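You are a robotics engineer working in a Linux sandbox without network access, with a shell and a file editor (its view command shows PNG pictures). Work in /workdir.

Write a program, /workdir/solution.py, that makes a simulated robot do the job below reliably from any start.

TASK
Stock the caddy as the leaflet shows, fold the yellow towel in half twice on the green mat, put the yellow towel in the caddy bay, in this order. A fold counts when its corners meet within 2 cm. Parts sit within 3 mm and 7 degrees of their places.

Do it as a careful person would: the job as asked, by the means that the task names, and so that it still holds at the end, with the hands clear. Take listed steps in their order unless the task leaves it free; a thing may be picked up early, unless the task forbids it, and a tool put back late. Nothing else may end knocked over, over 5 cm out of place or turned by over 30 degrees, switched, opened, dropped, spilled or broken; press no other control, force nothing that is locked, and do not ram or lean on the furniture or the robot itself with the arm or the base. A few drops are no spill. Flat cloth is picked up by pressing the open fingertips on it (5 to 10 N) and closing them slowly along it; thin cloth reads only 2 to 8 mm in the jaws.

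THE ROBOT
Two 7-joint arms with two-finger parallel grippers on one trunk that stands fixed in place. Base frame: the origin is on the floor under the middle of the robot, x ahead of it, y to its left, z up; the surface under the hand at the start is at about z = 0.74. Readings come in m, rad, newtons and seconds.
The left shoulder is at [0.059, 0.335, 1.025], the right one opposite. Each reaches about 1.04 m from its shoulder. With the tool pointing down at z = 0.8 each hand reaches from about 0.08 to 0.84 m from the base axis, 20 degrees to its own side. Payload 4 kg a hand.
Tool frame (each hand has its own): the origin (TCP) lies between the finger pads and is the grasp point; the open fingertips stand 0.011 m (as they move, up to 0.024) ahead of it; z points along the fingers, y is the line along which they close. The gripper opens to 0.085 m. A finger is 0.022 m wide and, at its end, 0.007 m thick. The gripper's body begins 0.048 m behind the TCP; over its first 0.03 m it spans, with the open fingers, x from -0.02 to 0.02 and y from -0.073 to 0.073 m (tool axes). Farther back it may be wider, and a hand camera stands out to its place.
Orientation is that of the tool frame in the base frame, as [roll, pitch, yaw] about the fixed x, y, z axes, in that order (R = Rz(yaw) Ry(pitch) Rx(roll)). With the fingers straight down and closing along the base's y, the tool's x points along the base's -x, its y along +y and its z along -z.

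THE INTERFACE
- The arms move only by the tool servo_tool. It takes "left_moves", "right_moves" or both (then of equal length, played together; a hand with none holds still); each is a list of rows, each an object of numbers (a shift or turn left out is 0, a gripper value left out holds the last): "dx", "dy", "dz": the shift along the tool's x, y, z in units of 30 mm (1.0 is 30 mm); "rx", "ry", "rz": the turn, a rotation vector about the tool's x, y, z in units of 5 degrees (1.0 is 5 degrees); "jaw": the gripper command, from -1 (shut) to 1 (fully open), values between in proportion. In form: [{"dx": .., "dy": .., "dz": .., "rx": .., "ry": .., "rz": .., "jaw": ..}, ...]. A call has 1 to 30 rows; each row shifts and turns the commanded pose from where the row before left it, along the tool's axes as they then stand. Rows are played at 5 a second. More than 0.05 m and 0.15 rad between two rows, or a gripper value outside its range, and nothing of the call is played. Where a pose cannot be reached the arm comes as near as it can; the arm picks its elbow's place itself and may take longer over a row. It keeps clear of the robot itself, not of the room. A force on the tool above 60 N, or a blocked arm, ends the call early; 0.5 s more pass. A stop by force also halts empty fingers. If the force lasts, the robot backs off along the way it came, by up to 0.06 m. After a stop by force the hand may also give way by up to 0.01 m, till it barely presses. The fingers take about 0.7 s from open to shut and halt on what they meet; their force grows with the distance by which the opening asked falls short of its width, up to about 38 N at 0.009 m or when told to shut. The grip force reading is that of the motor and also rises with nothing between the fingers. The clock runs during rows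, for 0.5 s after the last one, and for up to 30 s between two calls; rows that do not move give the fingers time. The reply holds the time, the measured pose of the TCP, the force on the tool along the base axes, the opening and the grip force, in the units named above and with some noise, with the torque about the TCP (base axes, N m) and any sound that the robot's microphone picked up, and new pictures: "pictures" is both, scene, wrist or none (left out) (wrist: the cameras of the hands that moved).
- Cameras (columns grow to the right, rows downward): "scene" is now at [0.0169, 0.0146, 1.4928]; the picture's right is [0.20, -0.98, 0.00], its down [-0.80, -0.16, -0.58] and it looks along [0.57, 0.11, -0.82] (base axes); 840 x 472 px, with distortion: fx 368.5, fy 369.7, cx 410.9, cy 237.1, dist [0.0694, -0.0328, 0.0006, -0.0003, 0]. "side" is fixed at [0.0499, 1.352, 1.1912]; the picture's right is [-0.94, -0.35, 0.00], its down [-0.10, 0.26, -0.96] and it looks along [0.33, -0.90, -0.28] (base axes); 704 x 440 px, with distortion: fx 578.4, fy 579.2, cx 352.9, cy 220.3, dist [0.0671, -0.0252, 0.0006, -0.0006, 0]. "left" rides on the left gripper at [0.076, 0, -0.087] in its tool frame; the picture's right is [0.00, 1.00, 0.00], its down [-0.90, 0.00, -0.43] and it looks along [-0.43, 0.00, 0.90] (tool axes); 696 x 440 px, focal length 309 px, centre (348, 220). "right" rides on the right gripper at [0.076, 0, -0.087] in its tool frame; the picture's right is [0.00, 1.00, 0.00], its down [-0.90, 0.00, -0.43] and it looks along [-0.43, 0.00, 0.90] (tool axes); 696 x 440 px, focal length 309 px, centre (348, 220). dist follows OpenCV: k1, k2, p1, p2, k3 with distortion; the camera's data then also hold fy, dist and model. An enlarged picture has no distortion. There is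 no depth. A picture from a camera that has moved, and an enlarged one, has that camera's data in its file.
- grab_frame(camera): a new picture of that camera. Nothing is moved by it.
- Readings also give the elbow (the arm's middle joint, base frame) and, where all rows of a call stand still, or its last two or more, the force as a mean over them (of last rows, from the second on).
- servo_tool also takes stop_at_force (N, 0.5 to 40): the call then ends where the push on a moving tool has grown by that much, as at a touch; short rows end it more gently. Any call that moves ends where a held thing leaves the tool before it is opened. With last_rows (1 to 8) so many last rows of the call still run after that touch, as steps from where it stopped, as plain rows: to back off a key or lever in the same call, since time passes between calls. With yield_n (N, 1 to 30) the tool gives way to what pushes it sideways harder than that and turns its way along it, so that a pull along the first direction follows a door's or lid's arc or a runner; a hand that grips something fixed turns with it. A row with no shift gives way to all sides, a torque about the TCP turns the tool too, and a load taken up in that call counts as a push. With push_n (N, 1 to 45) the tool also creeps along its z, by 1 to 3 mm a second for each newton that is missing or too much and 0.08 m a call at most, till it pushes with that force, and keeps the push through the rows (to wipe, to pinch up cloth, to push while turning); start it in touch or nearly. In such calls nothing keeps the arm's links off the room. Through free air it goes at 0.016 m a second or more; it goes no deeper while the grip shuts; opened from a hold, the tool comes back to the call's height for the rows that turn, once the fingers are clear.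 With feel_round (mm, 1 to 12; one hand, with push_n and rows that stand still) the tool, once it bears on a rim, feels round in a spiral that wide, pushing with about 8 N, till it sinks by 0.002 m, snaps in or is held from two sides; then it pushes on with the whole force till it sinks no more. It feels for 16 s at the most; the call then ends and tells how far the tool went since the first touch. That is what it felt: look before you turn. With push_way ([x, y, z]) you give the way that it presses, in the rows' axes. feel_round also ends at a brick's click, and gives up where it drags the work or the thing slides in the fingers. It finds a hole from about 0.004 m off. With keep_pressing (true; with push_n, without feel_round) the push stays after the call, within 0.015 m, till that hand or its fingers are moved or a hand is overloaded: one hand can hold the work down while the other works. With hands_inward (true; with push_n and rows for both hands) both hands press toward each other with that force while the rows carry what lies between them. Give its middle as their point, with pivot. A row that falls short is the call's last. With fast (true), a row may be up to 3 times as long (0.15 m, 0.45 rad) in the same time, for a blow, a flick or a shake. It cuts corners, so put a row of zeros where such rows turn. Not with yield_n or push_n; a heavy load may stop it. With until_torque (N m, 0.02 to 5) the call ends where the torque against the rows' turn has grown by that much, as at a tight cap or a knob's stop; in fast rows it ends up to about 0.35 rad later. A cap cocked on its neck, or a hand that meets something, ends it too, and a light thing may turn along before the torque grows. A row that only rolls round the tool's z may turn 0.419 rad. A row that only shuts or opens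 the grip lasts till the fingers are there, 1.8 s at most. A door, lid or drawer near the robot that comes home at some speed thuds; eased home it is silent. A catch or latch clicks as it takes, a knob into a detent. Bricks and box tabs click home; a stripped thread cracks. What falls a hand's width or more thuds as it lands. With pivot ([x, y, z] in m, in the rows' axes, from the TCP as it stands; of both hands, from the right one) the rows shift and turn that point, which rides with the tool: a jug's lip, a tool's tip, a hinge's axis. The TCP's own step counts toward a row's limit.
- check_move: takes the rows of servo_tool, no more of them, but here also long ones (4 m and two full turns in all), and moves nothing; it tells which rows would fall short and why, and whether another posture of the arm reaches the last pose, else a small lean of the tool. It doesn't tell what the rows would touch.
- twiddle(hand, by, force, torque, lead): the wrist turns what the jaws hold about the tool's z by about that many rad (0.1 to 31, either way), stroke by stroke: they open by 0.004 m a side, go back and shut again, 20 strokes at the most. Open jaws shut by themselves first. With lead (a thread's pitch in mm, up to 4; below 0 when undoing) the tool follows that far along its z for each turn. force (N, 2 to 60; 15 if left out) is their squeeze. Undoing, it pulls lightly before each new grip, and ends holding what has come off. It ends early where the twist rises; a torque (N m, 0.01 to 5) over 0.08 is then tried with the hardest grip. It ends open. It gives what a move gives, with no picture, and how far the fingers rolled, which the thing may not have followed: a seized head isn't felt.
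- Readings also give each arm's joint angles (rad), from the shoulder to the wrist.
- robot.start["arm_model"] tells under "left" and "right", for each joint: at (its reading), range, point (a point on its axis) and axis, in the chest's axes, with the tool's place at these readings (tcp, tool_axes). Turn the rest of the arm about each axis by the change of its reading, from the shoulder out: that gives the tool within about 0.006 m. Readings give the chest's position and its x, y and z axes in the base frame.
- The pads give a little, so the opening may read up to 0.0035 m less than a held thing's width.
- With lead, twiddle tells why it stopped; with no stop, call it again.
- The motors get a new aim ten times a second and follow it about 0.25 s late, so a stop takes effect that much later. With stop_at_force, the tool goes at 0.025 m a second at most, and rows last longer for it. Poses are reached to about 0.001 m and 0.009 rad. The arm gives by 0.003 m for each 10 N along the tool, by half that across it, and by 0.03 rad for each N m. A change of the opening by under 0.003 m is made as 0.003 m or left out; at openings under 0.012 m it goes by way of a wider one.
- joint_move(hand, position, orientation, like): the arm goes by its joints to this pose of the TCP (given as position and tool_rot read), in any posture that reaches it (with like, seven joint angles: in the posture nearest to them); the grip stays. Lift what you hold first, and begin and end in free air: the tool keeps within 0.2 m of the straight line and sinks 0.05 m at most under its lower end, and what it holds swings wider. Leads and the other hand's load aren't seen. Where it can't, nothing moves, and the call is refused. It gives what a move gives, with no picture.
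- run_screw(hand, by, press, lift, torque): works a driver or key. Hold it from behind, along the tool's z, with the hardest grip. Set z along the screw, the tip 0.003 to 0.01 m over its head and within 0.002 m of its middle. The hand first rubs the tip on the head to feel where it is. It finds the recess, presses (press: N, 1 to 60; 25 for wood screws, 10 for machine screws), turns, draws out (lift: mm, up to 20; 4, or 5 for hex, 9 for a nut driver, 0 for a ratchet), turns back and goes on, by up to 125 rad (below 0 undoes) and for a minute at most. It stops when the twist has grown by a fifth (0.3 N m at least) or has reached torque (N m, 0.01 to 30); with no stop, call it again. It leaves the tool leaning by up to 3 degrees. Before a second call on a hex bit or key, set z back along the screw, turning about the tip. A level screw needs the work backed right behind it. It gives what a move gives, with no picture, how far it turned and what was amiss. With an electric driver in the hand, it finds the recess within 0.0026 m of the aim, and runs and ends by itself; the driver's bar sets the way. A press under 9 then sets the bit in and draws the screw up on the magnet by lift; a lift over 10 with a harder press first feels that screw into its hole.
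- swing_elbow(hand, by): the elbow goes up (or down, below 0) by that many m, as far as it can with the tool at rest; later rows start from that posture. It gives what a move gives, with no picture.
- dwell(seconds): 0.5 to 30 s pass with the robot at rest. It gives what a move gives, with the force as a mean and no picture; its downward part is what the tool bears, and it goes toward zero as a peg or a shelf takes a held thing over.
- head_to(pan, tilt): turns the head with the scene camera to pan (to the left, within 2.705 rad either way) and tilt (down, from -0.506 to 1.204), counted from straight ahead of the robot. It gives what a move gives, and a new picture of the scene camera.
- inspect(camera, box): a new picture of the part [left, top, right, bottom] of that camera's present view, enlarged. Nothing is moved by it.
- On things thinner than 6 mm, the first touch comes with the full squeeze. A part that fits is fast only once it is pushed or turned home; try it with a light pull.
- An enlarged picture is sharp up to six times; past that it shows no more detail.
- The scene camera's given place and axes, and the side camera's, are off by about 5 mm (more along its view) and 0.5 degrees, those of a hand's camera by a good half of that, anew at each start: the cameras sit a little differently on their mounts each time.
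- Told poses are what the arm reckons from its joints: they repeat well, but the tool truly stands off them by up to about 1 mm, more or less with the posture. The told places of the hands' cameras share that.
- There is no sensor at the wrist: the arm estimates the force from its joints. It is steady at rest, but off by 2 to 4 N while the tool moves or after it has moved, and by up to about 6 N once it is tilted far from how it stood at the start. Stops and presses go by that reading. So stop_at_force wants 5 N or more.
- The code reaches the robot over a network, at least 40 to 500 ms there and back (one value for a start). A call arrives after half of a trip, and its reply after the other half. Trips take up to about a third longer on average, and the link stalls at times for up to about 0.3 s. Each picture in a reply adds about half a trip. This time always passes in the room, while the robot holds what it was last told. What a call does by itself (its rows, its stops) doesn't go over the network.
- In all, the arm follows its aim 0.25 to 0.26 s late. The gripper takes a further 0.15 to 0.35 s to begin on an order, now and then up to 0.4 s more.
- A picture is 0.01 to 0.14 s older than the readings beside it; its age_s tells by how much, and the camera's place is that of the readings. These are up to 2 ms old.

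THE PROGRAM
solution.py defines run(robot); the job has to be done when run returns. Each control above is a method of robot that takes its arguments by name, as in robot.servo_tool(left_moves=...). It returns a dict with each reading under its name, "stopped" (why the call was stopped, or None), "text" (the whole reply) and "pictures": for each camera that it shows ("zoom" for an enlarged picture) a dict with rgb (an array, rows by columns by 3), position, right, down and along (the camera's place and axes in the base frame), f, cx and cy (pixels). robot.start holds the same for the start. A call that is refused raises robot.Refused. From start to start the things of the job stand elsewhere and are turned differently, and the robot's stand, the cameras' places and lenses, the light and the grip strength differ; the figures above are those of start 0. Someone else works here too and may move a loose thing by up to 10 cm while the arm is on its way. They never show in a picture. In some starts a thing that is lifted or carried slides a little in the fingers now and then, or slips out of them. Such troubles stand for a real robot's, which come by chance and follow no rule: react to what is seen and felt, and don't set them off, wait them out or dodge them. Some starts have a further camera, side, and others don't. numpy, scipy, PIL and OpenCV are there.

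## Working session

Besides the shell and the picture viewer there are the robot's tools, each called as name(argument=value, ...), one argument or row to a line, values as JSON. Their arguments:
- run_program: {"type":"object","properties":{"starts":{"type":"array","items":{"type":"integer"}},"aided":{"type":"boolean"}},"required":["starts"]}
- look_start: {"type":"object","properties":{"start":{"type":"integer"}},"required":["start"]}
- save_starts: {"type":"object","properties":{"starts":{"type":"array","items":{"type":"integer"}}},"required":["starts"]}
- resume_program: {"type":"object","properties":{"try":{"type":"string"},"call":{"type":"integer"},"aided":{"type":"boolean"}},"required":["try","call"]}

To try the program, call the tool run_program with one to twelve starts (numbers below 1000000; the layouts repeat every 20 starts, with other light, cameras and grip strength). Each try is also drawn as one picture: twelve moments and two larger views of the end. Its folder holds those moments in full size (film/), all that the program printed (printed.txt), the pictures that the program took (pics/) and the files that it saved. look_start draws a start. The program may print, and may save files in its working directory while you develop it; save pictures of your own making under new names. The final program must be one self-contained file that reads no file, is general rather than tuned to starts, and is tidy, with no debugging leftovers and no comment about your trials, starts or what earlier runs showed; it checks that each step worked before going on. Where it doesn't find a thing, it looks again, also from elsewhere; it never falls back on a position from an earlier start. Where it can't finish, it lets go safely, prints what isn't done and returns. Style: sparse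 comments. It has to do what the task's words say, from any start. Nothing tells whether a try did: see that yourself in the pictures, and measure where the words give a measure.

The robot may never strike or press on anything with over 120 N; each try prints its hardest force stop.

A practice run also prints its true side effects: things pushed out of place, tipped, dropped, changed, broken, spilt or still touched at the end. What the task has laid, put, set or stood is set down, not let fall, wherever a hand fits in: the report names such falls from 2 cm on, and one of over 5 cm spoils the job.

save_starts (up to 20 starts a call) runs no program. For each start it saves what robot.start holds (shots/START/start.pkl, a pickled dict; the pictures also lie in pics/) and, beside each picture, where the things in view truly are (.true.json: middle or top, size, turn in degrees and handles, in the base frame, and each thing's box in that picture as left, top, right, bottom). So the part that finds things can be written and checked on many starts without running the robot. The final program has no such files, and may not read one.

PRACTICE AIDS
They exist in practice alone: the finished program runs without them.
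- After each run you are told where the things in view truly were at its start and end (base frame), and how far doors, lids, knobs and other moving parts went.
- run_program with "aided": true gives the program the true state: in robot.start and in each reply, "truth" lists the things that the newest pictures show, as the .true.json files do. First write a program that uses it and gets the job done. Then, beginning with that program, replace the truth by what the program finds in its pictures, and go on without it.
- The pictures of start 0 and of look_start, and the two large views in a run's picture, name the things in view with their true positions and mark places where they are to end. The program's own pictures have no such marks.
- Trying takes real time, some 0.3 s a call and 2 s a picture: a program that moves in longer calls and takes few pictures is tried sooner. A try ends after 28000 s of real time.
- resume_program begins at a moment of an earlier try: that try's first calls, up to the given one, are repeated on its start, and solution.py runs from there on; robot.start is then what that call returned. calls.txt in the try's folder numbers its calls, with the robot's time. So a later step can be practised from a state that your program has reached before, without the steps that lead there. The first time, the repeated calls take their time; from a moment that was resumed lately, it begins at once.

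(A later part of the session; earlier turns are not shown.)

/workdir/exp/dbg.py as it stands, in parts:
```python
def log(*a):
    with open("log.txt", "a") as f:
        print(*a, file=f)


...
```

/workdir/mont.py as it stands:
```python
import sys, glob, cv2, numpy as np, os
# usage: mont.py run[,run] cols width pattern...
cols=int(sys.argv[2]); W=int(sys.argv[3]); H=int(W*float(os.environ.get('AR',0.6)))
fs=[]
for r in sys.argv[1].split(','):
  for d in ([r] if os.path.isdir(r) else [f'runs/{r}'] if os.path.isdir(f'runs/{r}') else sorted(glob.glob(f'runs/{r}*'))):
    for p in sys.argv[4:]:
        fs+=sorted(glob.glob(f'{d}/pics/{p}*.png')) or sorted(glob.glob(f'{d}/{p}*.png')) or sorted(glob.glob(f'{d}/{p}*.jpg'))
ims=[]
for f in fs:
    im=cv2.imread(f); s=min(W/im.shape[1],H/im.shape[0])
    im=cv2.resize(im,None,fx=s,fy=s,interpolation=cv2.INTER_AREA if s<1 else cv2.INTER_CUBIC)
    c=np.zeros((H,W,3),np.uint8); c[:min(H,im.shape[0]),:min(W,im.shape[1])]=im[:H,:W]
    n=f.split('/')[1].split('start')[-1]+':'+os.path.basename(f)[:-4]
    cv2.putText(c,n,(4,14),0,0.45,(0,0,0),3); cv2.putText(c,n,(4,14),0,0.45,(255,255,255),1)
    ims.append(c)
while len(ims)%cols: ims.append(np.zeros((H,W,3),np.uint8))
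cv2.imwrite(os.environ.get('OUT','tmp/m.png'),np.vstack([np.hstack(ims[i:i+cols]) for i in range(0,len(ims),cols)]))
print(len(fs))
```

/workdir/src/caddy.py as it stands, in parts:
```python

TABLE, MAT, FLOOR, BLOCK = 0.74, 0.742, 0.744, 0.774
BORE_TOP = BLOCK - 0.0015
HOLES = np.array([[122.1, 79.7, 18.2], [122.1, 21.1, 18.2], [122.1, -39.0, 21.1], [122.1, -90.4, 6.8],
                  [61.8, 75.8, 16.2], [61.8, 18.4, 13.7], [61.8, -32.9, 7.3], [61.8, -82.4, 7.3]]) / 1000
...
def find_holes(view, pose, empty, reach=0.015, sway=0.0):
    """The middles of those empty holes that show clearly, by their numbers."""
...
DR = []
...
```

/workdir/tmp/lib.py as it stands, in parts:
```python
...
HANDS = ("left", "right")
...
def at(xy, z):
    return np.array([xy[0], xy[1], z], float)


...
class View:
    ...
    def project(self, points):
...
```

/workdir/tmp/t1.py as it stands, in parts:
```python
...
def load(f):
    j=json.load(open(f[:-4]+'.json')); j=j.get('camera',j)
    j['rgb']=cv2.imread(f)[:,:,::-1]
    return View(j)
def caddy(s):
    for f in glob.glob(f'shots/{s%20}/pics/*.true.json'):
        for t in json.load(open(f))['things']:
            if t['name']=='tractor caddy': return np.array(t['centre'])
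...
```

run_program(
  starts=[20,21,22,23,24,25,26,27,28,29,30,31],
  aided=true,
)

```text
start 20: the program ran to its end; ended at 189 s after 91 calls; force stops 0; side effects: none; picture: runs/019_start20/film.png
truly, at the start (base frame, m): mix oil bottle middle [0.643, -0.26, 0.789], turned -168.0 degrees; mix oil bottle middle [0.756, -0.239, 0.789], turned 22.0 degrees; fuel stabilizer bottle middle [0.402, -0.228, 0.796], turned 96.0 degrees; grease jar middle [0.553, -0.246, 0.769], turned -61.0 degrees; plug socket middle [0.409, -0.164, 0.771], turned -177.0 degrees; long spark plug middle [0.46, -0.182, 0.787], turned 0.0 degrees; long spark plug middle [0.46, -0.23, 0.787], turned 0.0 degrees; tire gauge middle [0.46, -0.278, 0.808], turned 0.0 degrees; yellow towel middle [0.635, 0.331, 0.764], its own corners [[0.618, 0.34, 0.743], [0.615, 0.234, 0.75], [0.602, 0.24, 0.759], [0.692, 0.391, 0.743]], 24% lying open; green mat top [0.6, 0.335, 0.742], turned -90.0 degrees; caddy bay top [0.519, -0.01, 0.744], turned -90.0 degrees; tractor caddy middle [0.575, -0.01, 0.757], turned -90.0 degrees
truly, at the end (base frame, m): mix oil bottle middle [0.699, 0.07, 0.794], turned -149.0 degrees; mix oil bottle middle [0.699, 0.011, 0.793], turned 68.0 degrees; fuel stabilizer bottle middle [0.809, -0.05, 0.761], turned -23.0 degrees; grease jar middle [0.649, 0.068, 0.787], turned -62.0 degrees; plug socket middle [0.653, 0.003, 0.788], turned 135.0 degrees; long spark plug middle [0.686, -0.048, 0.774], turned -102.0 degrees; long spark plug middle [0.637, -0.094, 0.787], turned 29.0 degrees; tire gauge middle [0.694, -0.102, 0.808], turned 31.0 degrees; yellow towel middle [0.635, 0.331, 0.764], its own corners [[0.618, 0.34, 0.743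], [0.615, 0.234, 0.75], [0.602, 0.24, 0.759], [0.692, 0.391, 0.743]], 24% lying open; green mat top [0.6, 0.335, 0.742], turned -90.0 degrees; caddy bay top [0.514, -0.013, 0.744], turned -90.0 degrees; tractor caddy middle [0.571, -0.012, 0.757], turned -90.0 degrees; leaflet middle [0.94, -0.101, 0.873], turned -86.0 degrees; starter pawl box middle [0.5, 0.7, 0.75], turned 7.0 degrees

start 21: the program ran to its end; ended at 168 s after 91 calls; force stops 0; side effects: none; picture: runs/019_start21/film.png
truly, at the start (base frame, m): mix oil bottle middle [0.461, -0.372, 0.789], turned 104.0 degrees; mix oil bottle middle [0.66, -0.434, 0.789], turned -148.0 degrees; fuel stabilizer bottle middle [0.813, -0.373, 0.796], turned 88.0 degrees; grease jar middle [0.526, -0.448, 0.769], turned 173.0 degrees; plug socket middle [0.464, -0.263, 0.771], turned 51.0 degrees; long spark plug middle [0.51, -0.282, 0.787], turned 0.0 degrees; long spark plug middle [0.51, -0.33, 0.787], turned 0.0 degrees; tire gauge middle [0.51, -0.378, 0.808], turned 0.0 degrees; yellow towel middle [0.638, 0.208, 0.764], its own corners [[0.62, 0.221, 0.743], [0.601, 0.114, 0.764], [0.568, 0.138, 0.773], [0.711, 0.263, 0.743]], 24% lying open; green mat top [0.65, 0.235, 0.742], turned -90.0 degrees; caddy bay top [0.569, -0.11, 0.744], turned -90.0 degrees; tractor caddy middle [0.625, -0.11, 0.757], turned -90.0 degrees
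truly, at the end (base frame, m): mix oil bottle middle [0.748, -0.03, 0.793], turned 124.0 degrees; mix oil bottle middle [0.749, -0.089, 0.793], turned -82.0 degrees; fuel stabilizer bottle middle [0.749, -0.148, 0.8], turned 143.0 degrees; grease jar middle [0.688, -0.033, 0.773], turned -165.0 degrees; plug socket middle [0.687, -0.091, 0.775], turned 0.0 degrees; long spark plug middle [0.687, -0.144, 0.787], turned 30.0 degrees; long spark plug middle [0.687, -0.193, 0.787], turned 28.0 degrees; tire gauge middle [0.749, -0.201, 0.807], turned -18.0 degrees; yellow towel middle [0.638, 0.208, 0.764], its own corners [[0.62, 0.221, 0.743], [0.601, 0.114, 0.764], [0.568, 0.138, 0.773], [0.711, 0.263, 0.743]], 24% lying open; green mat top [0.65, 0.235, 0.742], turned -90.0 degrees; caddy bay top [0.565, -0.112, 0.744], turned -90.0 degrees; tractor caddy middle [0.621, -0.111, 0.757], turned -90.0 degrees; leaflet middle [0.983, -0.154, 0.873], turned -97.0 degrees; starter pawl box middle [0.55, 0.6, 0.75], turned 7.0 degrees

start 22: the program ran to its end; ended at 184 s after 91 calls; force stops 0; side effects: none; picture: runs/019_start22/film.png
truly, at the start (base frame, m): mix oil bottle middle [0.653, -0.395, 0.789], turned 4.0 degrees; mix oil bottle middle [0.807, -0.191, 0.789], turned 58.0 degrees; fuel stabilizer bottle middle [0.624, -0.325, 0.796], turned 168.0 degrees; grease jar middle [0.693, -0.293, 0.769], turned 135.0 degrees; plug socket middle [0.507, -0.323, 0.771], turned -20.0 degrees; long spark plug middle [0.46, -0.282, 0.787], turned 0.0 degrees; long spark plug middle [0.46, -0.33, 0.787], turned 0.0 degrees; tire gauge middle [0.46, -0.378, 0.808], turned 0.0 degrees; yellow towel middle [0.576, 0.245, 0.768], its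 own corners [[0.554, 0.264, 0.743], [0.529, 0.163, 0.757], [0.51, 0.177, 0.762], [0.645, 0.297, 0.743]], 19% lying open; caddy bay top [0.519, -0.11, 0.744], turned -90.0 degrees; tractor caddy middle [0.575, -0.11, 0.757], turned -90.0 degrees
truly, at the end (base frame, m): mix oil bottle middle [0.698, -0.03, 0.793], turned 56.0 degrees; mix oil bottle middle [0.698, -0.089, 0.793], turned 104.0 degrees; fuel stabilizer bottle middle [0.697, -0.151, 0.8], turned -132.0 degrees; grease jar middle [0.636, -0.034, 0.773], turned 135.0 degrees; plug socket middle [0.636, -0.092, 0.775], turned -59.0 degrees; long spark plug middle [0.638, -0.144, 0.787], turned 47.0 degrees; long spark plug middle [0.637, -0.194, 0.787], turned 28.0 degrees; tire gauge middle [0.698, -0.201, 0.807], turned -13.0 degrees; yellow towel middle [0.576, 0.245, 0.768], its own corners [[0.554, 0.264, 0.743], [0.529, 0.163, 0.757], [0.51, 0.177, 0.762], [0.645, 0.297, 0.743]], 19% lying open; caddy bay top [0.514, -0.112, 0.744], turned -90.0 degrees; tractor caddy middle [0.571, -0.112, 0.757], turned -90.0 degrees; leaflet middle [0.95, -0.163, 0.873], turned -88.0 degrees; starter pawl box middle [0.5, 0.6, 0.75], turned 7.0 degrees

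start 23: the program ran to its end; ended at 190 s after 91 calls; force stops 0; side effects: none; picture: runs/019_start23/film.png
truly, at the start (base frame, m): mix oil bottle middle [0.481, -0.371, 0.789], turned 1.0 degrees; mix oil bottle middle [0.593, -0.341, 0.789], turned -35.0 degrees; fuel stabilizer bottle middle [0.368, -0.379, 0.796], turned -148.0 degrees; grease jar middle [0.669, -0.241, 0.769], turned -125.0 degrees; plug socket middle [0.524, -0.264, 0.771], turned 54.0 degrees; long spark plug middle [0.36, -0.232, 0.787], turned 0.0 degrees; long spark plug middle [0.36, -0.28, 0.787], turned 0.0 degrees; tire gauge middle [0.36, -0.328, 0.808], turned 0.0 degrees; yellow towel middle [0.514, 0.247, 0.762], its own corners [[0.49, 0.266, 0.743], [0.498, 0.161, 0.782], [0.457, 0.155, 0.785], [0.597, 0.281, 0.743]], 25% lying open; green mat top [0.5, 0.285, 0.742], turned -90.0 degrees; caddy bay top [0.419, -0.06, 0.744], turned -90.0 degrees; tractor caddy middle [0.475, -0.06, 0.757], turned -90.0 degrees
truly, at the end (base frame, m): mix oil bottle middle [0.626, 0.027, 0.792], turned 87.0 degrees; mix oil bottle middle [0.62, -0.018, 0.801], turned -1.0 degrees; fuel stabilizer bottle middle [0.6, -0.099, 0.8], turned -147.0 degrees; grease jar middle [0.539, 0.017, 0.773], turned -146.0 degrees; plug socket middle [0.539, -0.041, 0.775], turned 1.0 degrees; long spark plug middle [0.556, -0.099, 0.8], turned -78.0 degrees; long spark plug middle [0.584, -0.143, 0.78], turned 106.0 degrees; tire gauge middle [0.602, -0.151, 0.808], turned 17.0 degrees; yellow towel middle [0.514, 0.247, 0.762], its own corners [[0.49, 0.266, 0.743], [0.498, 0.161, 0.782], [0.457, 0.155, 0.785], [0.597, 0.281, 0.743]], 25% lying open; green mat top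 [0.5, 0.285, 0.742], turned -90.0 degrees; caddy bay top [0.417, -0.062, 0.744], turned -90.0 degrees; tractor caddy middle [0.473, -0.061, 0.757], turned -90.0 degrees; leaflet middle [0.847, -0.141, 0.873], turned -88.0 degrees; starter pawl box middle [0.4, 0.65, 0.75], turned 7.0 degrees

start 24: the program ran to its end; ended at 168 s after 91 calls; force stops 0; side effects: none; picture: runs/019_start24/film.png
truly, at the start (base frame, m): mix oil bottle middle [0.617, -0.389, 0.789], turned 90.0 degrees; mix oil bottle middle [0.659, -0.239, 0.789], turned -87.0 degrees; fuel stabilizer bottle middle [0.513, -0.258, 0.796], turned -172.0 degrees; grease jar middle [0.514, -0.319, 0.769], turned -75.0 degrees; plug socket middle [0.605, -0.235, 0.771], turned 163.0 degrees; long spark plug middle [0.41, -0.232, 0.787], turned 0.0 degrees; long spark plug middle [0.41, -0.28, 0.787], turned 0.0 degrees; tire gauge middle [0.41, -0.328, 0.808], turned 0.0 degrees; yellow towel middle [0.576, 0.344, 0.768], its own corners [[0.552, 0.361, 0.743], [0.539, 0.26, 0.747], [0.533, 0.268, 0.769], [0.636, 0.412, 0.743]], 20% lying open; green mat top [0.55, 0.285, 0.742], turned -90.0 degrees; caddy bay top [0.469, -0.06, 0.744], turned -90.0 degrees; tractor caddy middle [0.525, -0.06, 0.757], turned -90.0 degrees; leaflet middle [0.866, -0.181, 0.873], turned -94.0 degrees
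truly, at the end (base frame, m): mix oil bottle middle [0.749, 0.021, 0.758], turned -46.0 degrees; mix oil bottle middle [0.651, -0.038, 0.793], turned -37.0 degrees; fuel stabilizer bottle middle [0.651, -0.098, 0.8], turned -166.0 degrees; grease jar middle [0.589, 0.018, 0.773], turned -67.0 degrees; plug socket middle [0.589, -0.041, 0.775], turned 113.0 degrees; long spark plug middle [0.589, -0.092, 0.787], turned -90.0 degrees; long spark plug middle [0.589, -0.142, 0.787], turned 29.0 degrees; tire gauge middle [0.651, -0.15, 0.807], turned 13.0 degrees; yellow towel middle [0.576, 0.344, 0.768], its own corners [[0.552, 0.361, 0.743], [0.539, 0.26, 0.747], [0.533, 0.268, 0.769], [0.636, 0.412, 0.743]], 20% lying open; green mat top [0.55, 0.285, 0.742], turned -90.0 degrees; caddy bay top [0.467, -0.06, 0.744], turned -90.0 degrees; tractor caddy middle [0.524, -0.06, 0.757], turned -90.0 degrees; leaflet middle [0.866, -0.181, 0.873], turned -94.0 degrees; starter pawl box middle [0.45, 0.65, 0.75], turned 7.0 degrees

start 25: the program ran to its end; ended at 166 s after 91 calls; force stops 0; side effects: none; picture: runs/019_start25/film.png
truly, at the start (base frame, m): mix oil bottle middle [0.64, -0.379, 0.789], turned -80.0 degrees; mix oil bottle middle [0.653, -0.511, 0.789], turned 44.0 degrees; fuel stabilizer bottle middle [0.559, -0.399, 0.796], turned 6.0 degrees; grease jar middle [0.352, -0.54, 0.769], turned -150.0 degrees; plug socket middle [0.421, -0.457, 0.771], turned 124.0 degrees; long spark plug middle [0.36, -0.382, 0.787], turned 0.0 degrees; long spark plug middle [0.36, -0.43, 0.787], turned 0.0 degrees; tire gauge middle [0.36, -0.478, 0.808], turned 0.0 degrees; yellow towel middle [0.468, 0.172, 0.764], its own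 corners [[0.45, 0.198, 0.743], [0.419, 0.077, 0.778], [0.403, 0.109, 0.769], [0.565, 0.206, 0.743]], 26% lying open; green mat top [0.5, 0.135, 0.742], turned -90.0 degrees; caddy bay top [0.419, -0.21, 0.744], turned -90.0 degrees; tractor caddy middle [0.475, -0.21, 0.757], turned -90.0 degrees
truly, at the end (base frame, m): mix oil bottle middle [0.727, -0.151, 0.758], turned -17.0 degrees; mix oil bottle middle [0.697, -0.558, 0.758], turned 46.0 degrees; fuel stabilizer bottle middle [0.602, -0.248, 0.8], turned 69.0 degrees; grease jar middle [0.552, -0.127, 0.785], turned -82.0 degrees; plug socket middle [0.54, -0.19, 0.775], turned 106.0 degrees; long spark plug middle [0.54, -0.242, 0.787], turned 31.0 degrees; long spark plug middle [0.54, -0.292, 0.787], turned 28.0 degrees; tire gauge middle [0.603, -0.295, 0.808], turned -13.0 degrees; yellow towel middle [0.468, 0.172, 0.764], its own corners [[0.45, 0.198, 0.743], [0.419, 0.077, 0.778], [0.403, 0.109, 0.769], [0.565, 0.206, 0.743]], 26% lying open; green mat top [0.5, 0.135, 0.742], turned -90.0 degrees; caddy bay top [0.418, -0.21, 0.744], turned -90.0 degrees; tractor caddy middle [0.474, -0.21, 0.757], turned -90.0 degrees; leaflet middle [0.844, -0.212, 0.873], turned -91.0 degrees; starter pawl box middle [0.4, 0.5, 0.75], turned 7.0 degrees

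start 26: the program ran to its end; ended at 187 s after 91 calls; force stops 0; side effects: none; picture: runs/019_start26/film.png
truly, at the start (base frame, m): mix oil bottle middle [0.484, -0.225, 0.789], turned 4.0 degrees; mix oil bottle middle [0.43, -0.312, 0.789], turned -73.0 degrees; fuel stabilizer bottle middle [0.51, -0.312, 0.796], turned -76.0 degrees; grease jar middle [0.656, -0.226, 0.769], turned 61.0 degrees; plug socket middle [0.626, -0.304, 0.771], turned 137.0 degrees; long spark plug middle [0.36, -0.232, 0.787], turned 0.0 degrees; long spark plug middle [0.36, -0.28, 0.787], turned 0.0 degrees; tire gauge middle [0.36, -0.328, 0.808], turned 0.0 degrees; yellow towel middle [0.538, 0.258, 0.764], its own corners [[0.508, 0.277, 0.743], [0.517, 0.155, 0.777], [0.472, 0.218, 0.779], [0.624, 0.315, 0.743]], 24% lying open; green mat top [0.5, 0.285, 0.742], turned -90.0 degrees; caddy bay top [0.419, -0.06, 0.744], turned -90.0 degrees; tractor caddy middle [0.475, -0.06, 0.757], turned -90.0 degrees; leaflet middle [0.829, -0.175, 0.873], turned -82.0 degrees
truly, at the end (base frame, m): mix oil bottle middle [0.51, 0.147, 0.76], turned 136.0 degrees; mix oil bottle middle [0.611, -0.021, 0.805], turned -47.0 degrees; fuel stabilizer bottle middle [0.69, -0.078, 0.761], turned 162.0 degrees; grease jar middle [0.553, 0.021, 0.785], turned 90.0 degrees; plug socket middle [0.546, -0.045, 0.79], turned 119.0 degrees; long spark plug middle [0.54, -0.092, 0.787], turned -88.0 degrees; long spark plug middle [0.54, -0.142, 0.787], turned 30.0 degrees; tire gauge middle [0.602, -0.15, 0.807], turned 17.0 degrees; yellow towel middle [0.537, 0.259, 0.764], its own corners [[0.508, 0.277, 0.743], [0.499, 0.173, 0.781], [0.476, 0.228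, 0.779], [0.624, 0.315, 0.744]], 23% lying open; green mat top [0.5, 0.285, 0.742], turned -90.0 degrees; caddy bay top [0.418, -0.06, 0.744], turned -90.0 degrees; tractor caddy middle [0.474, -0.06, 0.757], turned -90.0 degrees; leaflet middle [0.83, -0.175, 0.873], turned -83.0 degrees; starter pawl box middle [0.4, 0.65, 0.75], turned 7.0 degrees

start 27: the program ran to its end; ended at 163 s after 91 calls; force stops 0; side effects: none; picture: runs/019_start27/film.png
truly, at the start (base frame, m): mix oil bottle middle [0.442, -0.335, 0.789], turned -63.0 degrees; mix oil bottle middle [0.577, -0.186, 0.789], turned -117.0 degrees; fuel stabilizer bottle middle [0.526, -0.339, 0.796], turned -91.0 degrees; grease jar middle [0.51, -0.231, 0.769], turned -170.0 degrees; plug socket middle [0.308, -0.17, 0.771], turned 0.0 degrees; long spark plug middle [0.36, -0.182, 0.787], turned 0.0 degrees; long spark plug middle [0.36, -0.23, 0.787], turned 0.0 degrees; tire gauge middle [0.36, -0.278, 0.808], turned 0.0 degrees; yellow towel middle [0.529, 0.277, 0.76], its own corners [[0.533, 0.291, 0.743], [0.453, 0.226, 0.746], [0.455, 0.21, 0.757], [0.662, 0.313, 0.744]], 28% lying open; green mat top [0.5, 0.335, 0.742], turned -90.0 degrees; caddy bay top [0.419, -0.01, 0.744], turned -90.0 degrees; tractor caddy middle [0.475, -0.01, 0.757], turned -90.0 degrees
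truly, at the end (base frame, m): mix oil bottle middle [0.686, 0.092, 0.758], turned -85.0 degrees; mix oil bottle middle [0.621, 0.038, 0.79], turned -159.0 degrees; fuel stabilizer bottle middle [0.6, -0.049, 0.8], turned -33.0 degrees; grease jar middle [0.553, 0.07, 0.785], turned -113.0 degrees; plug socket middle [0.547, 0.006, 0.79], turned -40.0 degrees; long spark plug middle [0.539, -0.042, 0.787], turned -90.0 degrees; long spark plug middle [0.539, -0.092, 0.787], turned 30.0 degrees; tire gauge middle [0.602, -0.1, 0.807], turned 18.0 degrees; yellow towel middle [0.529, 0.277, 0.76], its own corners [[0.533, 0.291, 0.743], [0.453, 0.226, 0.746], [0.455, 0.21, 0.757], [0.662, 0.313, 0.744]], 28% lying open; green mat top [0.5, 0.335, 0.742], turned -90.0 degrees; caddy bay top [0.418, -0.01, 0.744], turned -90.0 degrees; tractor caddy middle [0.474, -0.01, 0.757], turned -90.0 degrees; leaflet middle [0.828, -0.079, 0.873], turned -98.0 degrees; starter pawl box middle [0.4, 0.7, 0.75], turned 7.0 degrees

start 28: the program ran to its end; ended at 163 s after 91 calls; force stops 0; side effects: none; picture: runs/019_start28/film.png
truly, at the start (base frame, m): mix oil bottle middle [0.571, -0.223, 0.789], turned -146.0 degrees; mix oil bottle middle [0.35, -0.217, 0.789], turned -45.0 degrees; fuel stabilizer bottle middle [0.486, -0.24, 0.796], turned 133.0 degrees; grease jar middle [0.667, -0.335, 0.769], turned 144.0 degrees; plug socket middle [0.485, -0.39, 0.771], turned 5.0 degrees; long spark plug middle [0.41, -0.232, 0.787], turned 0.0 degrees; long spark plug middle [0.41, -0.28, 0.787], turned 0.0 degrees; tire gauge middle [0.41, -0.328, 0.808], turned 0.0 degrees; yellow towel middle [0.613, 0.236, 0.763], its own corners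 [[0.589, 0.254, 0.743], [0.564, 0.139, 0.768], [0.552, 0.18, 0.773], [0.699, 0.285, 0.743]], 24% lying open; green mat top [0.55, 0.285, 0.742], turned -90.0 degrees; caddy bay top [0.469, -0.06, 0.744], turned -90.0 degrees; tractor caddy middle [0.525, -0.06, 0.757], turned -90.0 degrees
truly, at the end (base frame, m): mix oil bottle middle [0.647, 0.02, 0.793], turned -125.0 degrees; mix oil bottle middle [0.774, -0.042, 0.758], turned -21.0 degrees; fuel stabilizer bottle middle [0.662, -0.058, 0.793], turned 155.0 degrees; grease jar middle [0.587, 0.017, 0.773], turned 159.0 degrees; plug socket middle [0.587, -0.042, 0.775], turned -26.0 degrees; long spark plug middle [0.588, -0.094, 0.787], turned 46.0 degrees; long spark plug middle [0.589, -0.144, 0.787], turned 31.0 degrees; tire gauge middle [0.751, -0.201, 0.748], turned -45.0 degrees; yellow towel middle [0.613, 0.236, 0.763], its own corners [[0.589, 0.254, 0.743], [0.564, 0.139, 0.768], [0.552, 0.18, 0.773], [0.699, 0.285, 0.743]], 24% lying open; green mat top [0.55, 0.285, 0.742], turned -90.0 degrees; caddy bay top [0.465, -0.063, 0.744], turned -89.0 degrees; tractor caddy middle [0.522, -0.063, 0.757], turned -89.0 degrees; leaflet middle [0.894, -0.124, 0.873], turned -91.0 degrees; starter pawl box middle [0.45, 0.65, 0.75], turned 7.0 degrees

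start 29: the program ran to its end; ended at 184 s after 91 calls; force stops 0; side effects: none; picture: runs/019_start29/film.png
truly, at the start (base frame, m): mix oil bottle middle [0.531, -0.394, 0.789], turned 168.0 degrees; mix oil bottle middle [0.428, -0.384, 0.789], turned -172.0 degrees; fuel stabilizer bottle middle [0.61, -0.5, 0.796], turned 11.0 degrees; grease jar middle [0.677, -0.365, 0.769], turned -105.0 degrees; plug socket middle [0.35, -0.535, 0.771], turned -89.0 degrees; long spark plug middle [0.36, -0.382, 0.787], turned 0.0 degrees; long spark plug middle [0.36, -0.43, 0.787], turned 0.0 degrees; tire gauge middle [0.36, -0.478, 0.808], turned 0.0 degrees; yellow towel middle [0.54, 0.152, 0.762], its own corners [[0.523, 0.165, 0.743], [0.498, 0.055, 0.775], [0.495, 0.051, 0.782], [0.634, 0.211, 0.743]], 27% lying open; green mat top [0.5, 0.135, 0.742], turned -90.0 degrees; caddy bay top [0.419, -0.21, 0.744], turned -90.0 degrees; tractor caddy middle [0.475, -0.21, 0.757], turned -90.0 degrees
truly, at the end (base frame, m): mix oil bottle middle [0.6, -0.129, 0.793], turned -163.0 degrees; mix oil bottle middle [0.6, -0.188, 0.793], turned -104.0 degrees; fuel stabilizer bottle middle [0.599, -0.249, 0.8], turned 80.0 degrees; grease jar middle [0.55, -0.124, 0.785], turned -96.0 degrees; plug socket middle [0.55, -0.184, 0.79], turned -87.0 degrees; long spark plug middle [0.54, -0.243, 0.787], turned 26.0 degrees; long spark plug middle [0.557, -0.282, 0.8], turned 12.0 degrees; tire gauge middle [0.601, -0.301, 0.807], turned -17.0 degrees; yellow towel middle [0.54, 0.152, 0.762], its own corners [[0.523, 0.165, 0.743], [0.498, 0.055, 0.775], [0.495, 0.051, 0.782], [0.634, 0.211, 0.743]], 27% lying open; green mat top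 [0.5, 0.135, 0.742], turned -90.0 degrees; caddy bay top [0.417, -0.211, 0.744], turned -90.0 degrees; tractor caddy middle [0.473, -0.211, 0.757], turned -90.0 degrees; leaflet middle [0.83, -0.299, 0.873], turned -93.0 degrees; starter pawl box middle [0.4, 0.5, 0.75], turned 7.0 degrees

start 30: the program ran to its end; ended at 168 s after 91 calls; force stops 0; side effects: none; picture: runs/019_start30/film.png
truly, at the start (base frame, m): mix oil bottle middle [0.46, -0.238, 0.789], turned -170.0 degrees; mix oil bottle middle [0.539, -0.358, 0.789], turned 48.0 degrees; fuel stabilizer bottle middle [0.474, -0.36, 0.796], turned -10.0 degrees; grease jar middle [0.371, -0.374, 0.769], turned 135.0 degrees; plug socket middle [0.271, -0.398, 0.771], turned -79.0 degrees; long spark plug middle [0.31, -0.232, 0.787], turned 0.0 degrees; long spark plug middle [0.31, -0.28, 0.787], turned 0.0 degrees; tire gauge middle [0.31, -0.328, 0.808], turned 0.0 degrees; yellow towel middle [0.5, 0.298, 0.766], its own corners [[0.487, 0.302, 0.743], [0.51, 0.2, 0.781], [0.452, 0.229, 0.75], [0.557, 0.334, 0.743]], 20% lying open; green mat top [0.45, 0.285, 0.742], turned -90.0 degrees; caddy bay top [0.369, -0.06, 0.744], turned -90.0 degrees; leaflet middle [0.789, -0.165, 0.873], turned -93.0 degrees; tractor caddy middle [0.425, -0.06, 0.757], turned -90.0 degrees
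truly, at the end (base frame, m): mix oil bottle middle [0.669, -0.03, 0.758], turned 147.0 degrees; mix oil bottle middle [0.621, -0.033, 0.758], turned 156.0 degrees; fuel stabilizer bottle middle [0.548, -0.1, 0.8], turned 49.0 degrees; grease jar middle [0.487, 0.016, 0.773], turned 166.0 degrees; plug socket middle [0.488, -0.042, 0.775], turned 75.0 degrees; long spark plug middle [0.525, -0.076, 0.78], turned -47.0 degrees; long spark plug middle [0.487, -0.144, 0.787], turned 30.0 degrees; tire gauge middle [0.549, -0.152, 0.807], turned 18.0 degrees; yellow towel middle [0.5, 0.298, 0.766], its own corners [[0.487, 0.302, 0.743], [0.51, 0.2, 0.781], [0.452, 0.229, 0.75], [0.557, 0.334, 0.743]], 20% lying open; green mat top [0.45, 0.285, 0.742], turned -90.0 degrees; caddy bay top [0.365, -0.061, 0.744], turned -90.0 degrees; tractor caddy middle [0.421, -0.061, 0.757], turned -90.0 degrees; leaflet middle [0.789, -0.165, 0.873], turned -93.0 degrees; starter pawl box middle [0.35, 0.65, 0.75], turned 7.0 degrees

start 31: the program ran to its end; ended at 192 s after 91 calls; force stops 0; side effects: none; picture: runs/019_start31/film.png
truly, at the start (base frame, m): mix oil bottle middle [0.429, -0.414, 0.789], turned -91.0 degrees; mix oil bottle middle [0.627, -0.289, 0.789], turned 109.0 degrees; fuel stabilizer bottle middle [0.312, -0.324, 0.796], turned -90.0 degrees; grease jar middle [0.463, -0.351, 0.769], turned -179.0 degrees; plug socket middle [0.561, -0.346, 0.771], turned -46.0 degrees; long spark plug middle [0.36, -0.282, 0.787], turned 0.0 degrees; long spark plug middle [0.36, -0.33, 0.787], turned 0.0 degrees; tire gauge middle [0.36, -0.378, 0.808], turned 0.0 degrees; yellow towel middle [0.484, 0.249, 0.763], its own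 corners [[0.473, 0.273, 0.743], [0.4, 0.191, 0.754], [0.422, 0.182, 0.775], [0.602, 0.299, 0.743]], 26% lying open; green mat top [0.5, 0.235, 0.742], turned -90.0 degrees; caddy bay top [0.419, -0.11, 0.744], turned -90.0 degrees; tractor caddy middle [0.475, -0.11, 0.757], turned -90.0 degrees; leaflet middle [0.799, -0.227, 0.873], turned -92.0 degrees
truly, at the end (base frame, m): mix oil bottle middle [0.598, -0.029, 0.793], turned -61.0 degrees; mix oil bottle middle [0.623, -0.07, 0.792], turned 130.0 degrees; fuel stabilizer bottle middle [0.601, -0.149, 0.8], turned -39.0 degrees; grease jar middle [0.537, -0.034, 0.773], turned -167.0 degrees; plug socket middle [0.544, -0.098, 0.791], turned -66.0 degrees; long spark plug middle [0.538, -0.144, 0.787], turned 31.0 degrees; long spark plug middle [0.539, -0.193, 0.787], turned 29.0 degrees; tire gauge middle [0.666, -0.218, 0.748], turned -36.0 degrees; yellow towel middle [0.484, 0.249, 0.763], its own corners [[0.473, 0.273, 0.743], [0.4, 0.191, 0.754], [0.422, 0.182, 0.775], [0.602, 0.299, 0.743]], 26% lying open; green mat top [0.5, 0.235, 0.742], turned -90.0 degrees; caddy bay top [0.416, -0.113, 0.744], turned -89.0 degrees; tractor caddy middle [0.473, -0.112, 0.757], turned -89.0 degrees; leaflet middle [0.799, -0.227, 0.873], turned -92.0 degrees; starter pawl box middle [0.4, 0.6, 0.75], turned 7.0 degrees
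```

```bash
cd /workdir; head -42 runs/019_start20/log.txt | cut -c1-200; grep -l MOVED runs/019*/log.txt; grep -h "MOVED\|left the tool" runs/019*/log.txt | cut -c1-150
```

```text
== 0 oil lean 0.2 yaws [190. 210.] gaps [53, 105]
at 46.9  [643, -261, 802] F [-0.2, 1.1, -0.6] w 0.0541 ([-2, -1, 13], 'tilt', 0, 'yaw', -168.0, 0.74)
shut 49.0  [643, -261, 802] F [-0.2, 0.8, 0.0] w 0.0355 ([-3, 0, 13], 'tilt', 0, 'yaw', -168.0, 0.74)
up 51.0  [643, -260, 952] F [1.2, 0.6, -2.1] w 0.0355 ([-2, 0, 13], 'tilt', 0, 'yaw', -169.0, 0.889)
over 55.2  [698, 70, 844] F [0.1, 1.3, -0.1] w 0.0355 ([-2, 0, 13], 'tilt', 0, 'yaw', -149.0, 0.782)
in 57.8  [699, 70, 807] F [4.1, 2.5, 0.6] w 0.0355 ([-2, -1, 13], 'tilt', 0, 'yaw', -149.0, 0.745)
left at [126, 82] [0.744, 0.842] tilt 0 yaw -149.0 caddy [-2, -1, 0] -90.0
== 1 oil lean 0.1 yaws [190. 240.] gaps [28, 19]
at 66.6  [757, -240, 802] F [0.2, 1.3, 0.7] w 0.0541 ([-2, -1, 12], 'tilt', 0, 'yaw', 22.0, 0.74)
shut 69.0  [757, -241, 802] F [0.0, 1.8, 0.2] w 0.0355 ([-2, 0, 13], 'tilt', 0, 'yaw', 21.0, 0.74)
up 71.0  [756, -239, 952] F [0.8, 0.6, -1.4] w 0.0355 ([-1, 0, 12], 'tilt', 2, 'yaw', 22.0, 0.889)
over 74.5  [696, 10, 845] F [-0.6, 0.7, 0.3] w 0.0355 ([-2, 0, 13], 'tilt', 0, 'yaw', 71.0, 0.783)
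      > 76.7 stopped in row 6 (right hand): the force on the tool changed by as much as was asked; the commanded pose now lies on the row's line, as far along as the tool got
in 76.7 stopped in row 6 (right hand): the force on the tool changed [698, 11, 826] F [0.5, 2.2, -2.7] w 0.0355 ([-1, 0, 12], 'tilt', 0, 'yaw', 71.0, 0.765)
left at [128, 23] [0.744, 0.842] tilt 0 yaw 68.0 caddy [-4, -2, 0] -90.0
== 2 stab lean 0.2 yaws [210. 240.] gaps [15, 19]
at 85.6  [402, -228, 812] F [0.4, 0.8, 0.0] w 0.0604 ([-3, 0, 16], 'tilt', 0, 'yaw', 96.0, 0.74)
shut 87.5  [402, -228, 812] F [0.5, 0.9, 0.5] w 0.0417 ([-3, 0, 16], 'tilt', 0, 'yaw', 96.0, 0.74)
up 89.5  [403, -227, 962] F [0.6, 2.2, -1.5] w 0.0417 ([-3, 0, 16], 'tilt', 0, 'yaw', 96.0, 0.89)
over 93.6  [693, -52, 854] F [0.3, 0.8, -0.4] w 0.0411 ([-3, 0, 22], 'tilt', 0, 'yaw', 123.0, 0.776)
      > 95.3 stopped in row 4 (right hand): the force on the tool changed by as much as was asked; the commanded pose now lies on the row's line, as far along as the tool got
in 95.3 stopped in row 4 (right hand): the force on the tool changed [693, -50, 848] F [0.1, 0.6, 1.3] w 0.0411 ([-3, 0, 22], 'tilt', 0, 'yaw', 123.0, 0.77)
left at [238, -38] [0.739, 0.783] tilt 90 yaw -23.0 caddy [-4, -2, 0] -90.0
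== 3 gauge lean 0 yaws [240. 270.] gaps [18, 16]
at 102.6  [460, -278, 839] F [0.4, 0.8, -0.8] w 0.0308 ([0, -1, 31], 'tilt', 0, 'yaw', 0.0, 0.744)
shut 104.2  [460, -278, 839] F [0.6, 0.8, -1.2] w 0.0151 ([0, -1, 31], 'tilt', 0, 'yaw', 0.0, 0.744)
up 106.2  [460, -279, 986] F [-0.6, 0.4, -1.6] w 0.0151 ([0, -1, 32], 'tilt', 1, 'yaw', 0.0, 0.891)
over 109.9  [695, -103, 876] F [-0.7, 1.1, -0.7] w 0.0151 ([1, -1, 32], 'tilt', 1, 'yaw', 30.0, 0.781)
      > 111.8 stopped in row 5 (right hand): the force on the tool changed by as much as was asked; the commanded pose now lies on the row's line, as far along as the tool got
in 111.8 stopped in row 5 (right hand): the force on the tool changed [694, -103, 865] F [0.1, 1.6, 0.1] w 0.0151 ([1, -1, 31], 'tilt', 1, 'yaw', 30.0, 0.77)
left at [123, -90] [0.743, 0.872] tilt 5 yaw 31.0 caddy [-4, -2, 0] -90.0
== 4 jar lean 0 yaws [190. 190.] gaps [60, 19]
at 120.2  [554, -246, 798] F [1.2, 0.7, 0.7] w 0.0524 ([-1, 0, 29], 'tilt', 0, 'yaw', -61.0, 0.74)
shut 121.8  [553, -246, 798] F [0.9, 0.6, 1.2] w 0.0337 ([0, 0, 29], 'tilt', 0, 'yaw', -61.0, 0.74)
up 123.8  [554, -246, 948] F [1.1, 1.2, -1.2] w 0.0337 ([-1, -1, 29], 'tilt', 0, 'yaw', -61.0, 0.89)
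over 127.7  [632, 64, 842] F [0.0, 1.1, 0.8] w 0.0337 ([0, 0, 29], 'tilt', 1, 'yaw', -60.0, 0.784)
      > 129.8 stopped in row 6 (right hand): the force on the tool changed by as much as was asked; the commanded pose now lies on the row's line, as far along as the tool got
in 129.8 stopped in row 6 (right hand): the force on the tool changed [631, 64, 828] F [0.7, 0.9, 0.2] w 0.0337 ([0, 0, 29], 'tilt', 1, 'yaw', -61.0, 0.77)
left at [78, 80] [0.751, 0.824] tilt 46 yaw -62.0 caddy [-4, -2, 0] -90.0
== 5 socket lean 0.2 yaws [200. 140.] gaps [18, 15]
at 138.3  [409, -164, 800] F [-0.1, 2.0, -0.1] w 0.0449 ([-5, 0, 28], 'tilt', 0, 'yaw', -177.0, 0.74)
shut 140.3  [409, -164, 800] F [0.0, 2.0, 0.5] w 0.0269 ([-5, 0, 27], 'tilt', 0, 'yaw', -177.0, 0.74)
      > 57.0 stopped in row 6 (right hand): the held thing left the tool; the commanded pose is now the measured one
up 57.0 stopped in row 6 (right hand): the held thing left the tool; [653, -511, 929] F [-1.3, 1.2, -0.1] w 0.0 ([52, 37, 171], 'tilt', 90, 'yaw', 46.
```

```bash
cd /workdir && python3 - <<'EOF'
import re,glob,numpy as np
rel={}
for f in sorted(glob.glob('runs/019*/log.txt')):
    out=[]
    for blk in open(f).read().split('== ')[1:]:
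        i,kind=blk.split()[:2]
        d={}
        for tag in('at','shut','up','over','in'):
            m=re.search(rf"^{tag} .*?w ([\d.]+) \(\[(.*?)\], 'tilt', (\d+), 'yaw', (.*?), ([\d.]+)\)",blk,re.M)
            d[tag]=(float(m[1]),np.array(eval(m[2])),int(m[3]),float(m[4]),float(m[5]))
        ch=d['over'][1]-d['shut'][1]
        if np.abs(ch).max()>1 or d['over'][2]>1: out.append(f"{i}{kind} up{(d['up'][1]-d['shut'][1]).tolist()} over{ch.tolist()} tilt{d['up'][2]}/{d['over'][2]}")
        m=re.search(r"left at \[(.*?)\] \[([\d.]+).*tilt (\d+)",blk)
        if int(m[3])<=1 and float(m[2])<0.746: rel.setdefault(int(i),[]).append(eval(m[1]))
        rel.setdefault(kind,[]).append((d['shut'][0],d['in'][4]))
    print(f[9:16],out)
for k,v in rel.items(): print(k,len(v),np.round(np.mean(v,0),4),np.round(np.std(v,0),3))
EOF
python3 mont.py 019_start20 5 400 '00*' '01*' '02*' '03*' ; ls runs/019_start20/pics | grep png | tr '\n' ' '
```

```text
start20 ['2stab up[0, 0, 0] over[0, 0, 6] tilt0/0']
start21 []
start22 []
start23 []
start24 []
start25 ['1oil up[52, 37, 157] over[97, 93, 72] tilt90/90']
start26 []
start27 []
start28 ['4jar up[0, 0, 3] over[1, 0, 2] tilt1/0', '5socket up[0, 0, 3] over[0, 0, 3] tilt0/0']
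start29 []
start30 []
start31 []
0 6 [126.3333  82.3333] [0.471 0.471]
oil 24 [0.0356 0.7614] [0.    0.012]
1 6 [127.1667  33.    ] [ 0.898 22.361]
stab 12 [0.0418 0.7578] [0.    0.012]
gauge 12 [0.0152 0.7592] [0.    0.013]
jar 12 [0.0335 0.7599] [0.    0.011]
socket 12 [0.0268 0.7609] [0.    0.012]
plug 24 [0.0118 0.7537] [0.    0.012]
7 10 [ 65.9 -81.9] [0.539 0.539]
2 9 [126.6667 -38.1111] [0.816 0.567]
3 8 [127.5 -90. ] [0.5 0.5]
4 7 [65.2857 78.2857] [0.7 0.7]
5 7 [65.5714 19.8571] [0.728 0.639]
6 9 [ 65.8889 -32.    ] [0.737 0.471]
18
000_left.png 000_right.png 000_scene.png 000_side.png 004_left.png 007_left.png 009_left.png 013_right.png 016_right.png 018_right.png 021_right.png 023_right.png 024_scene.png 026_right.png 030_right.png 031_right.png 035_right.png 038_right.png 042_right.png 043_right.png 047_right.png 050_right.png 054_right.png 055_right.png 059_right.png 062_right.png 065_right.png 067_right.png 071_right.png 074_right.png 077_right.png 078_right.png 082_right.png 085_right.png 088_right.png 089_right.png 093_right.png 096_right.png 099_right.png 100_right.png 104_right.png 106_right.png 110_right.png 111_right.png 115_right.png 
```

View /workdir/tmp/m.png

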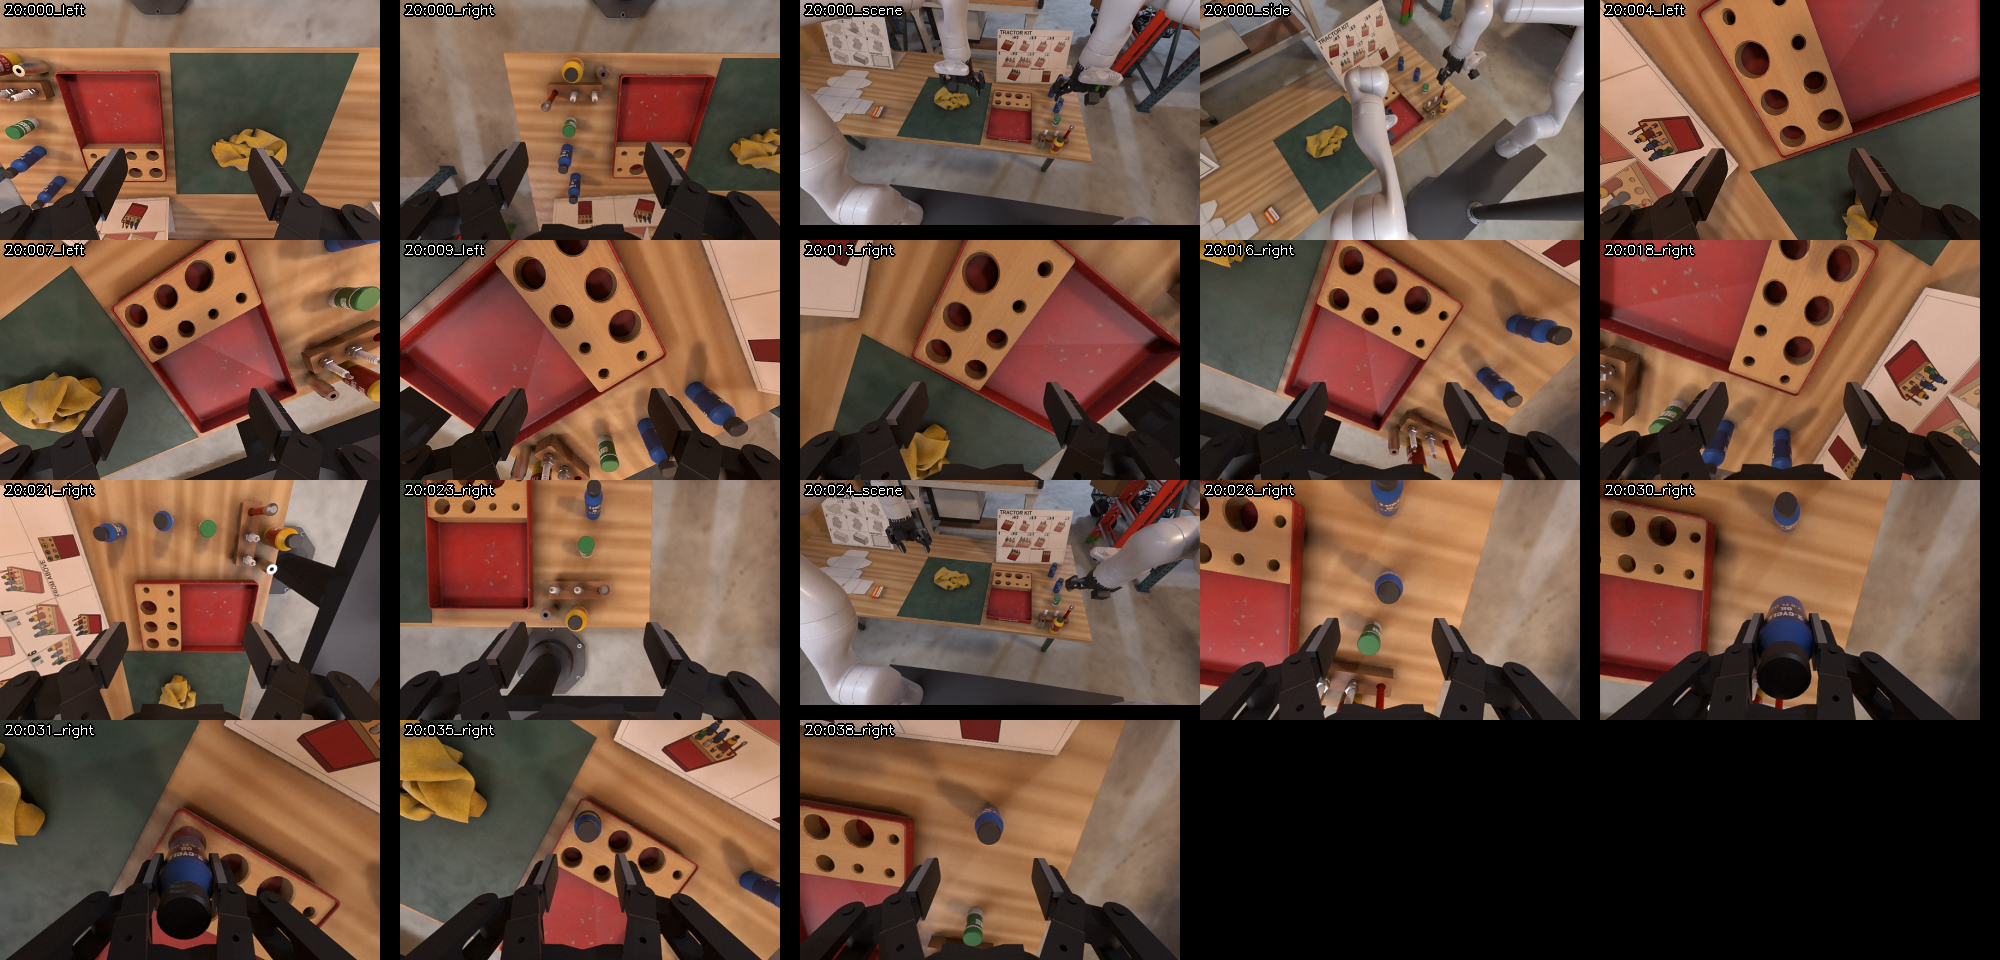

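```bash
cd /workdir && python3 - <<'EOF'
import re
s=open('src/caddy.py').read()
s=s.replace("0.744, 0.774","0.744, 0.770")
s=re.sub(r"HOLES = np.array\(.*?/ 1000", """HOLES = np.array([[126.8, 82.0, 18.4], [126.8, 22.7, 18.4], [126.8, -38.2, 21.4], [126.8, -90.0, 6.9],
                  [65.7, 78.2, 16.4], [65.7, 20.0, 13.9], [65.7, -32.0, 7.4], [65.7, -82.0, 7.4]]) / 1000""", s, flags=re.S)
s=s.replace("0.092","0.096")
open('src/caddy.py','w').write(s)
EOF
cat src/base.py src/see.py src/caddy.py src/cloth.py > tmp/lib.py && cat > tmp/t3.py <<'EOF'
from t1 import *
import lib,pickle
obs=[]
for s in range(20,32):
    c=caddy(s); pose=np.array([c[0],c[1],0.])
    for cam in HANDS:
        fs=sorted(glob.glob(f'runs/019_start{s}/pics/*_{cam}.png'))[1:4]
        for f in fs:
            v=load(f); fd=find_holes(v,pose,list(range(8)),0.015,0.0)
            obs.append((s,cam,v.pos,v.R,v.K,{i:v.project(at(p,BORE_TOP)) for i,p in fd.items()}))
print([len(o[5]) for o in obs])
pickle.dump(obs,open('tmp/obs.pkl','wb'))
D=np.array(DR)
print([np.round(1000*(HOLES[i,2]+D[D[:,0]==i,1].mean()),2) for i in range(8)],[D[D[:,0]==i,2].mean().round(2) for i in range(8)])
keys=sorted({(o[0],o[1]) for o in obs})
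def res(q):
    H=q[:16].reshape(8,2); z=q[16]; r=[]
    for s,cam,pos,R,K,px in obs:
        k=keys.index((s,cam)); d=q[17+6*k:23+6*k]; c=cad[s]
        Rc=R@Rot.from_rotvec(d[3:]).as_matrix(); pc=pos+R@d[:3]
        P=np.c_[H[list(px)]+c[:2],np.full(len(px),z)]
        cc=(P-pc)@Rc
        r.append(((cc[:,:2]/cc[:,2:]*K[0,0]+K[:2,2])-np.array(list(px.values()))).ravel())
    r.append((q[17:].reshape(-1,6)/np.r_[[.003]*3,[.005]*3]).ravel()*0.6)
    return np.concatenate(r)
cad={s:caddy(s) for s in range(20,32)}
q=least_squares(res,np.r_[HOLES[:,:2].ravel(),BORE_TOP,np.zeros(6*len(keys))],x_scale=1e-3,loss='soft_l1',max_nfev=8).x
print((q[:16].reshape(8,2)*1000).round(2),q[16]); print(res(q)[:-6*len(keys)].std()); print(q[17:].reshape(-1,6).std(0),q[17:].reshape(-1,6).mean(0))
EOF
python3 tmp/t3.py
python3 - <<'EOF'
import cv2,glob,numpy as np
fs=sorted(glob.glob('/workdir/runs/019_start21/pics/*_right.png'))[6:]
rows=[]
for k in (0,1):
    rows.append(np.hstack([cv2.resize(cv2.imread(fs[4*i+k])[90+90*k:340+90*k,258:438],None,fx=1.8,fy=1.8,interpolation=cv2.INTER_CUBIC) for i in (0,2,3,4,5,6)]))
cv2.imwrite('/workdir/tmp/m.png',np.vstack(rows))
EOF
```

```text
[7, 8, 7, 7, 8, 7, 7, 8, 7, 7, 8, 7, 7, 8, 7, 7, 8, 7, 7, 5, 7, 7, 8, 7, 7, 7, 7, 7, 8, 7, 7, 8, 7, 7, 7, 7, 7, 7, 7, 7, 8, 7, 7, 8, 7, 7, 8, 7, 8, 8, 7, 7, 8, 7, 8, 8, 8, 7, 8, 8, 8, 8, 7, 7, 8, 7, 8, 7, 6, 7, 8, 7]
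[np.float64(18.48), np.float64(18.31), np.float64(21.39), np.float64(6.93), np.float64(16.41), np.float64(13.66), np.float64(7.18), np.float64(7.31)] [np.float64(0.92), np.float64(0.9), np.float64(0.89), np.float64(0.97), np.float64(0.94), np.float64(0.91), np.float64(0.95), np.float64(0.96)]
[[127.31  82.5 ]
 [127.46  23.26]
 [127.38 -38.02]
 [127.29 -90.53]
 [ 65.89  78.68]
 [ 65.92  20.55]
 [ 65.67 -32.15]
 [ 65.79 -82.42]] 0.7658787816714883
0.8390659805442656
[0.00169968 0.00212559 0.00406197 0.00221373 0.0024708  0.00270089] [ 9.13637168e-04 -5.42020800e-05 -1.48905665e-04 -5.64357018e-04
  5.79434799e-04  3.63951846e-04]
```

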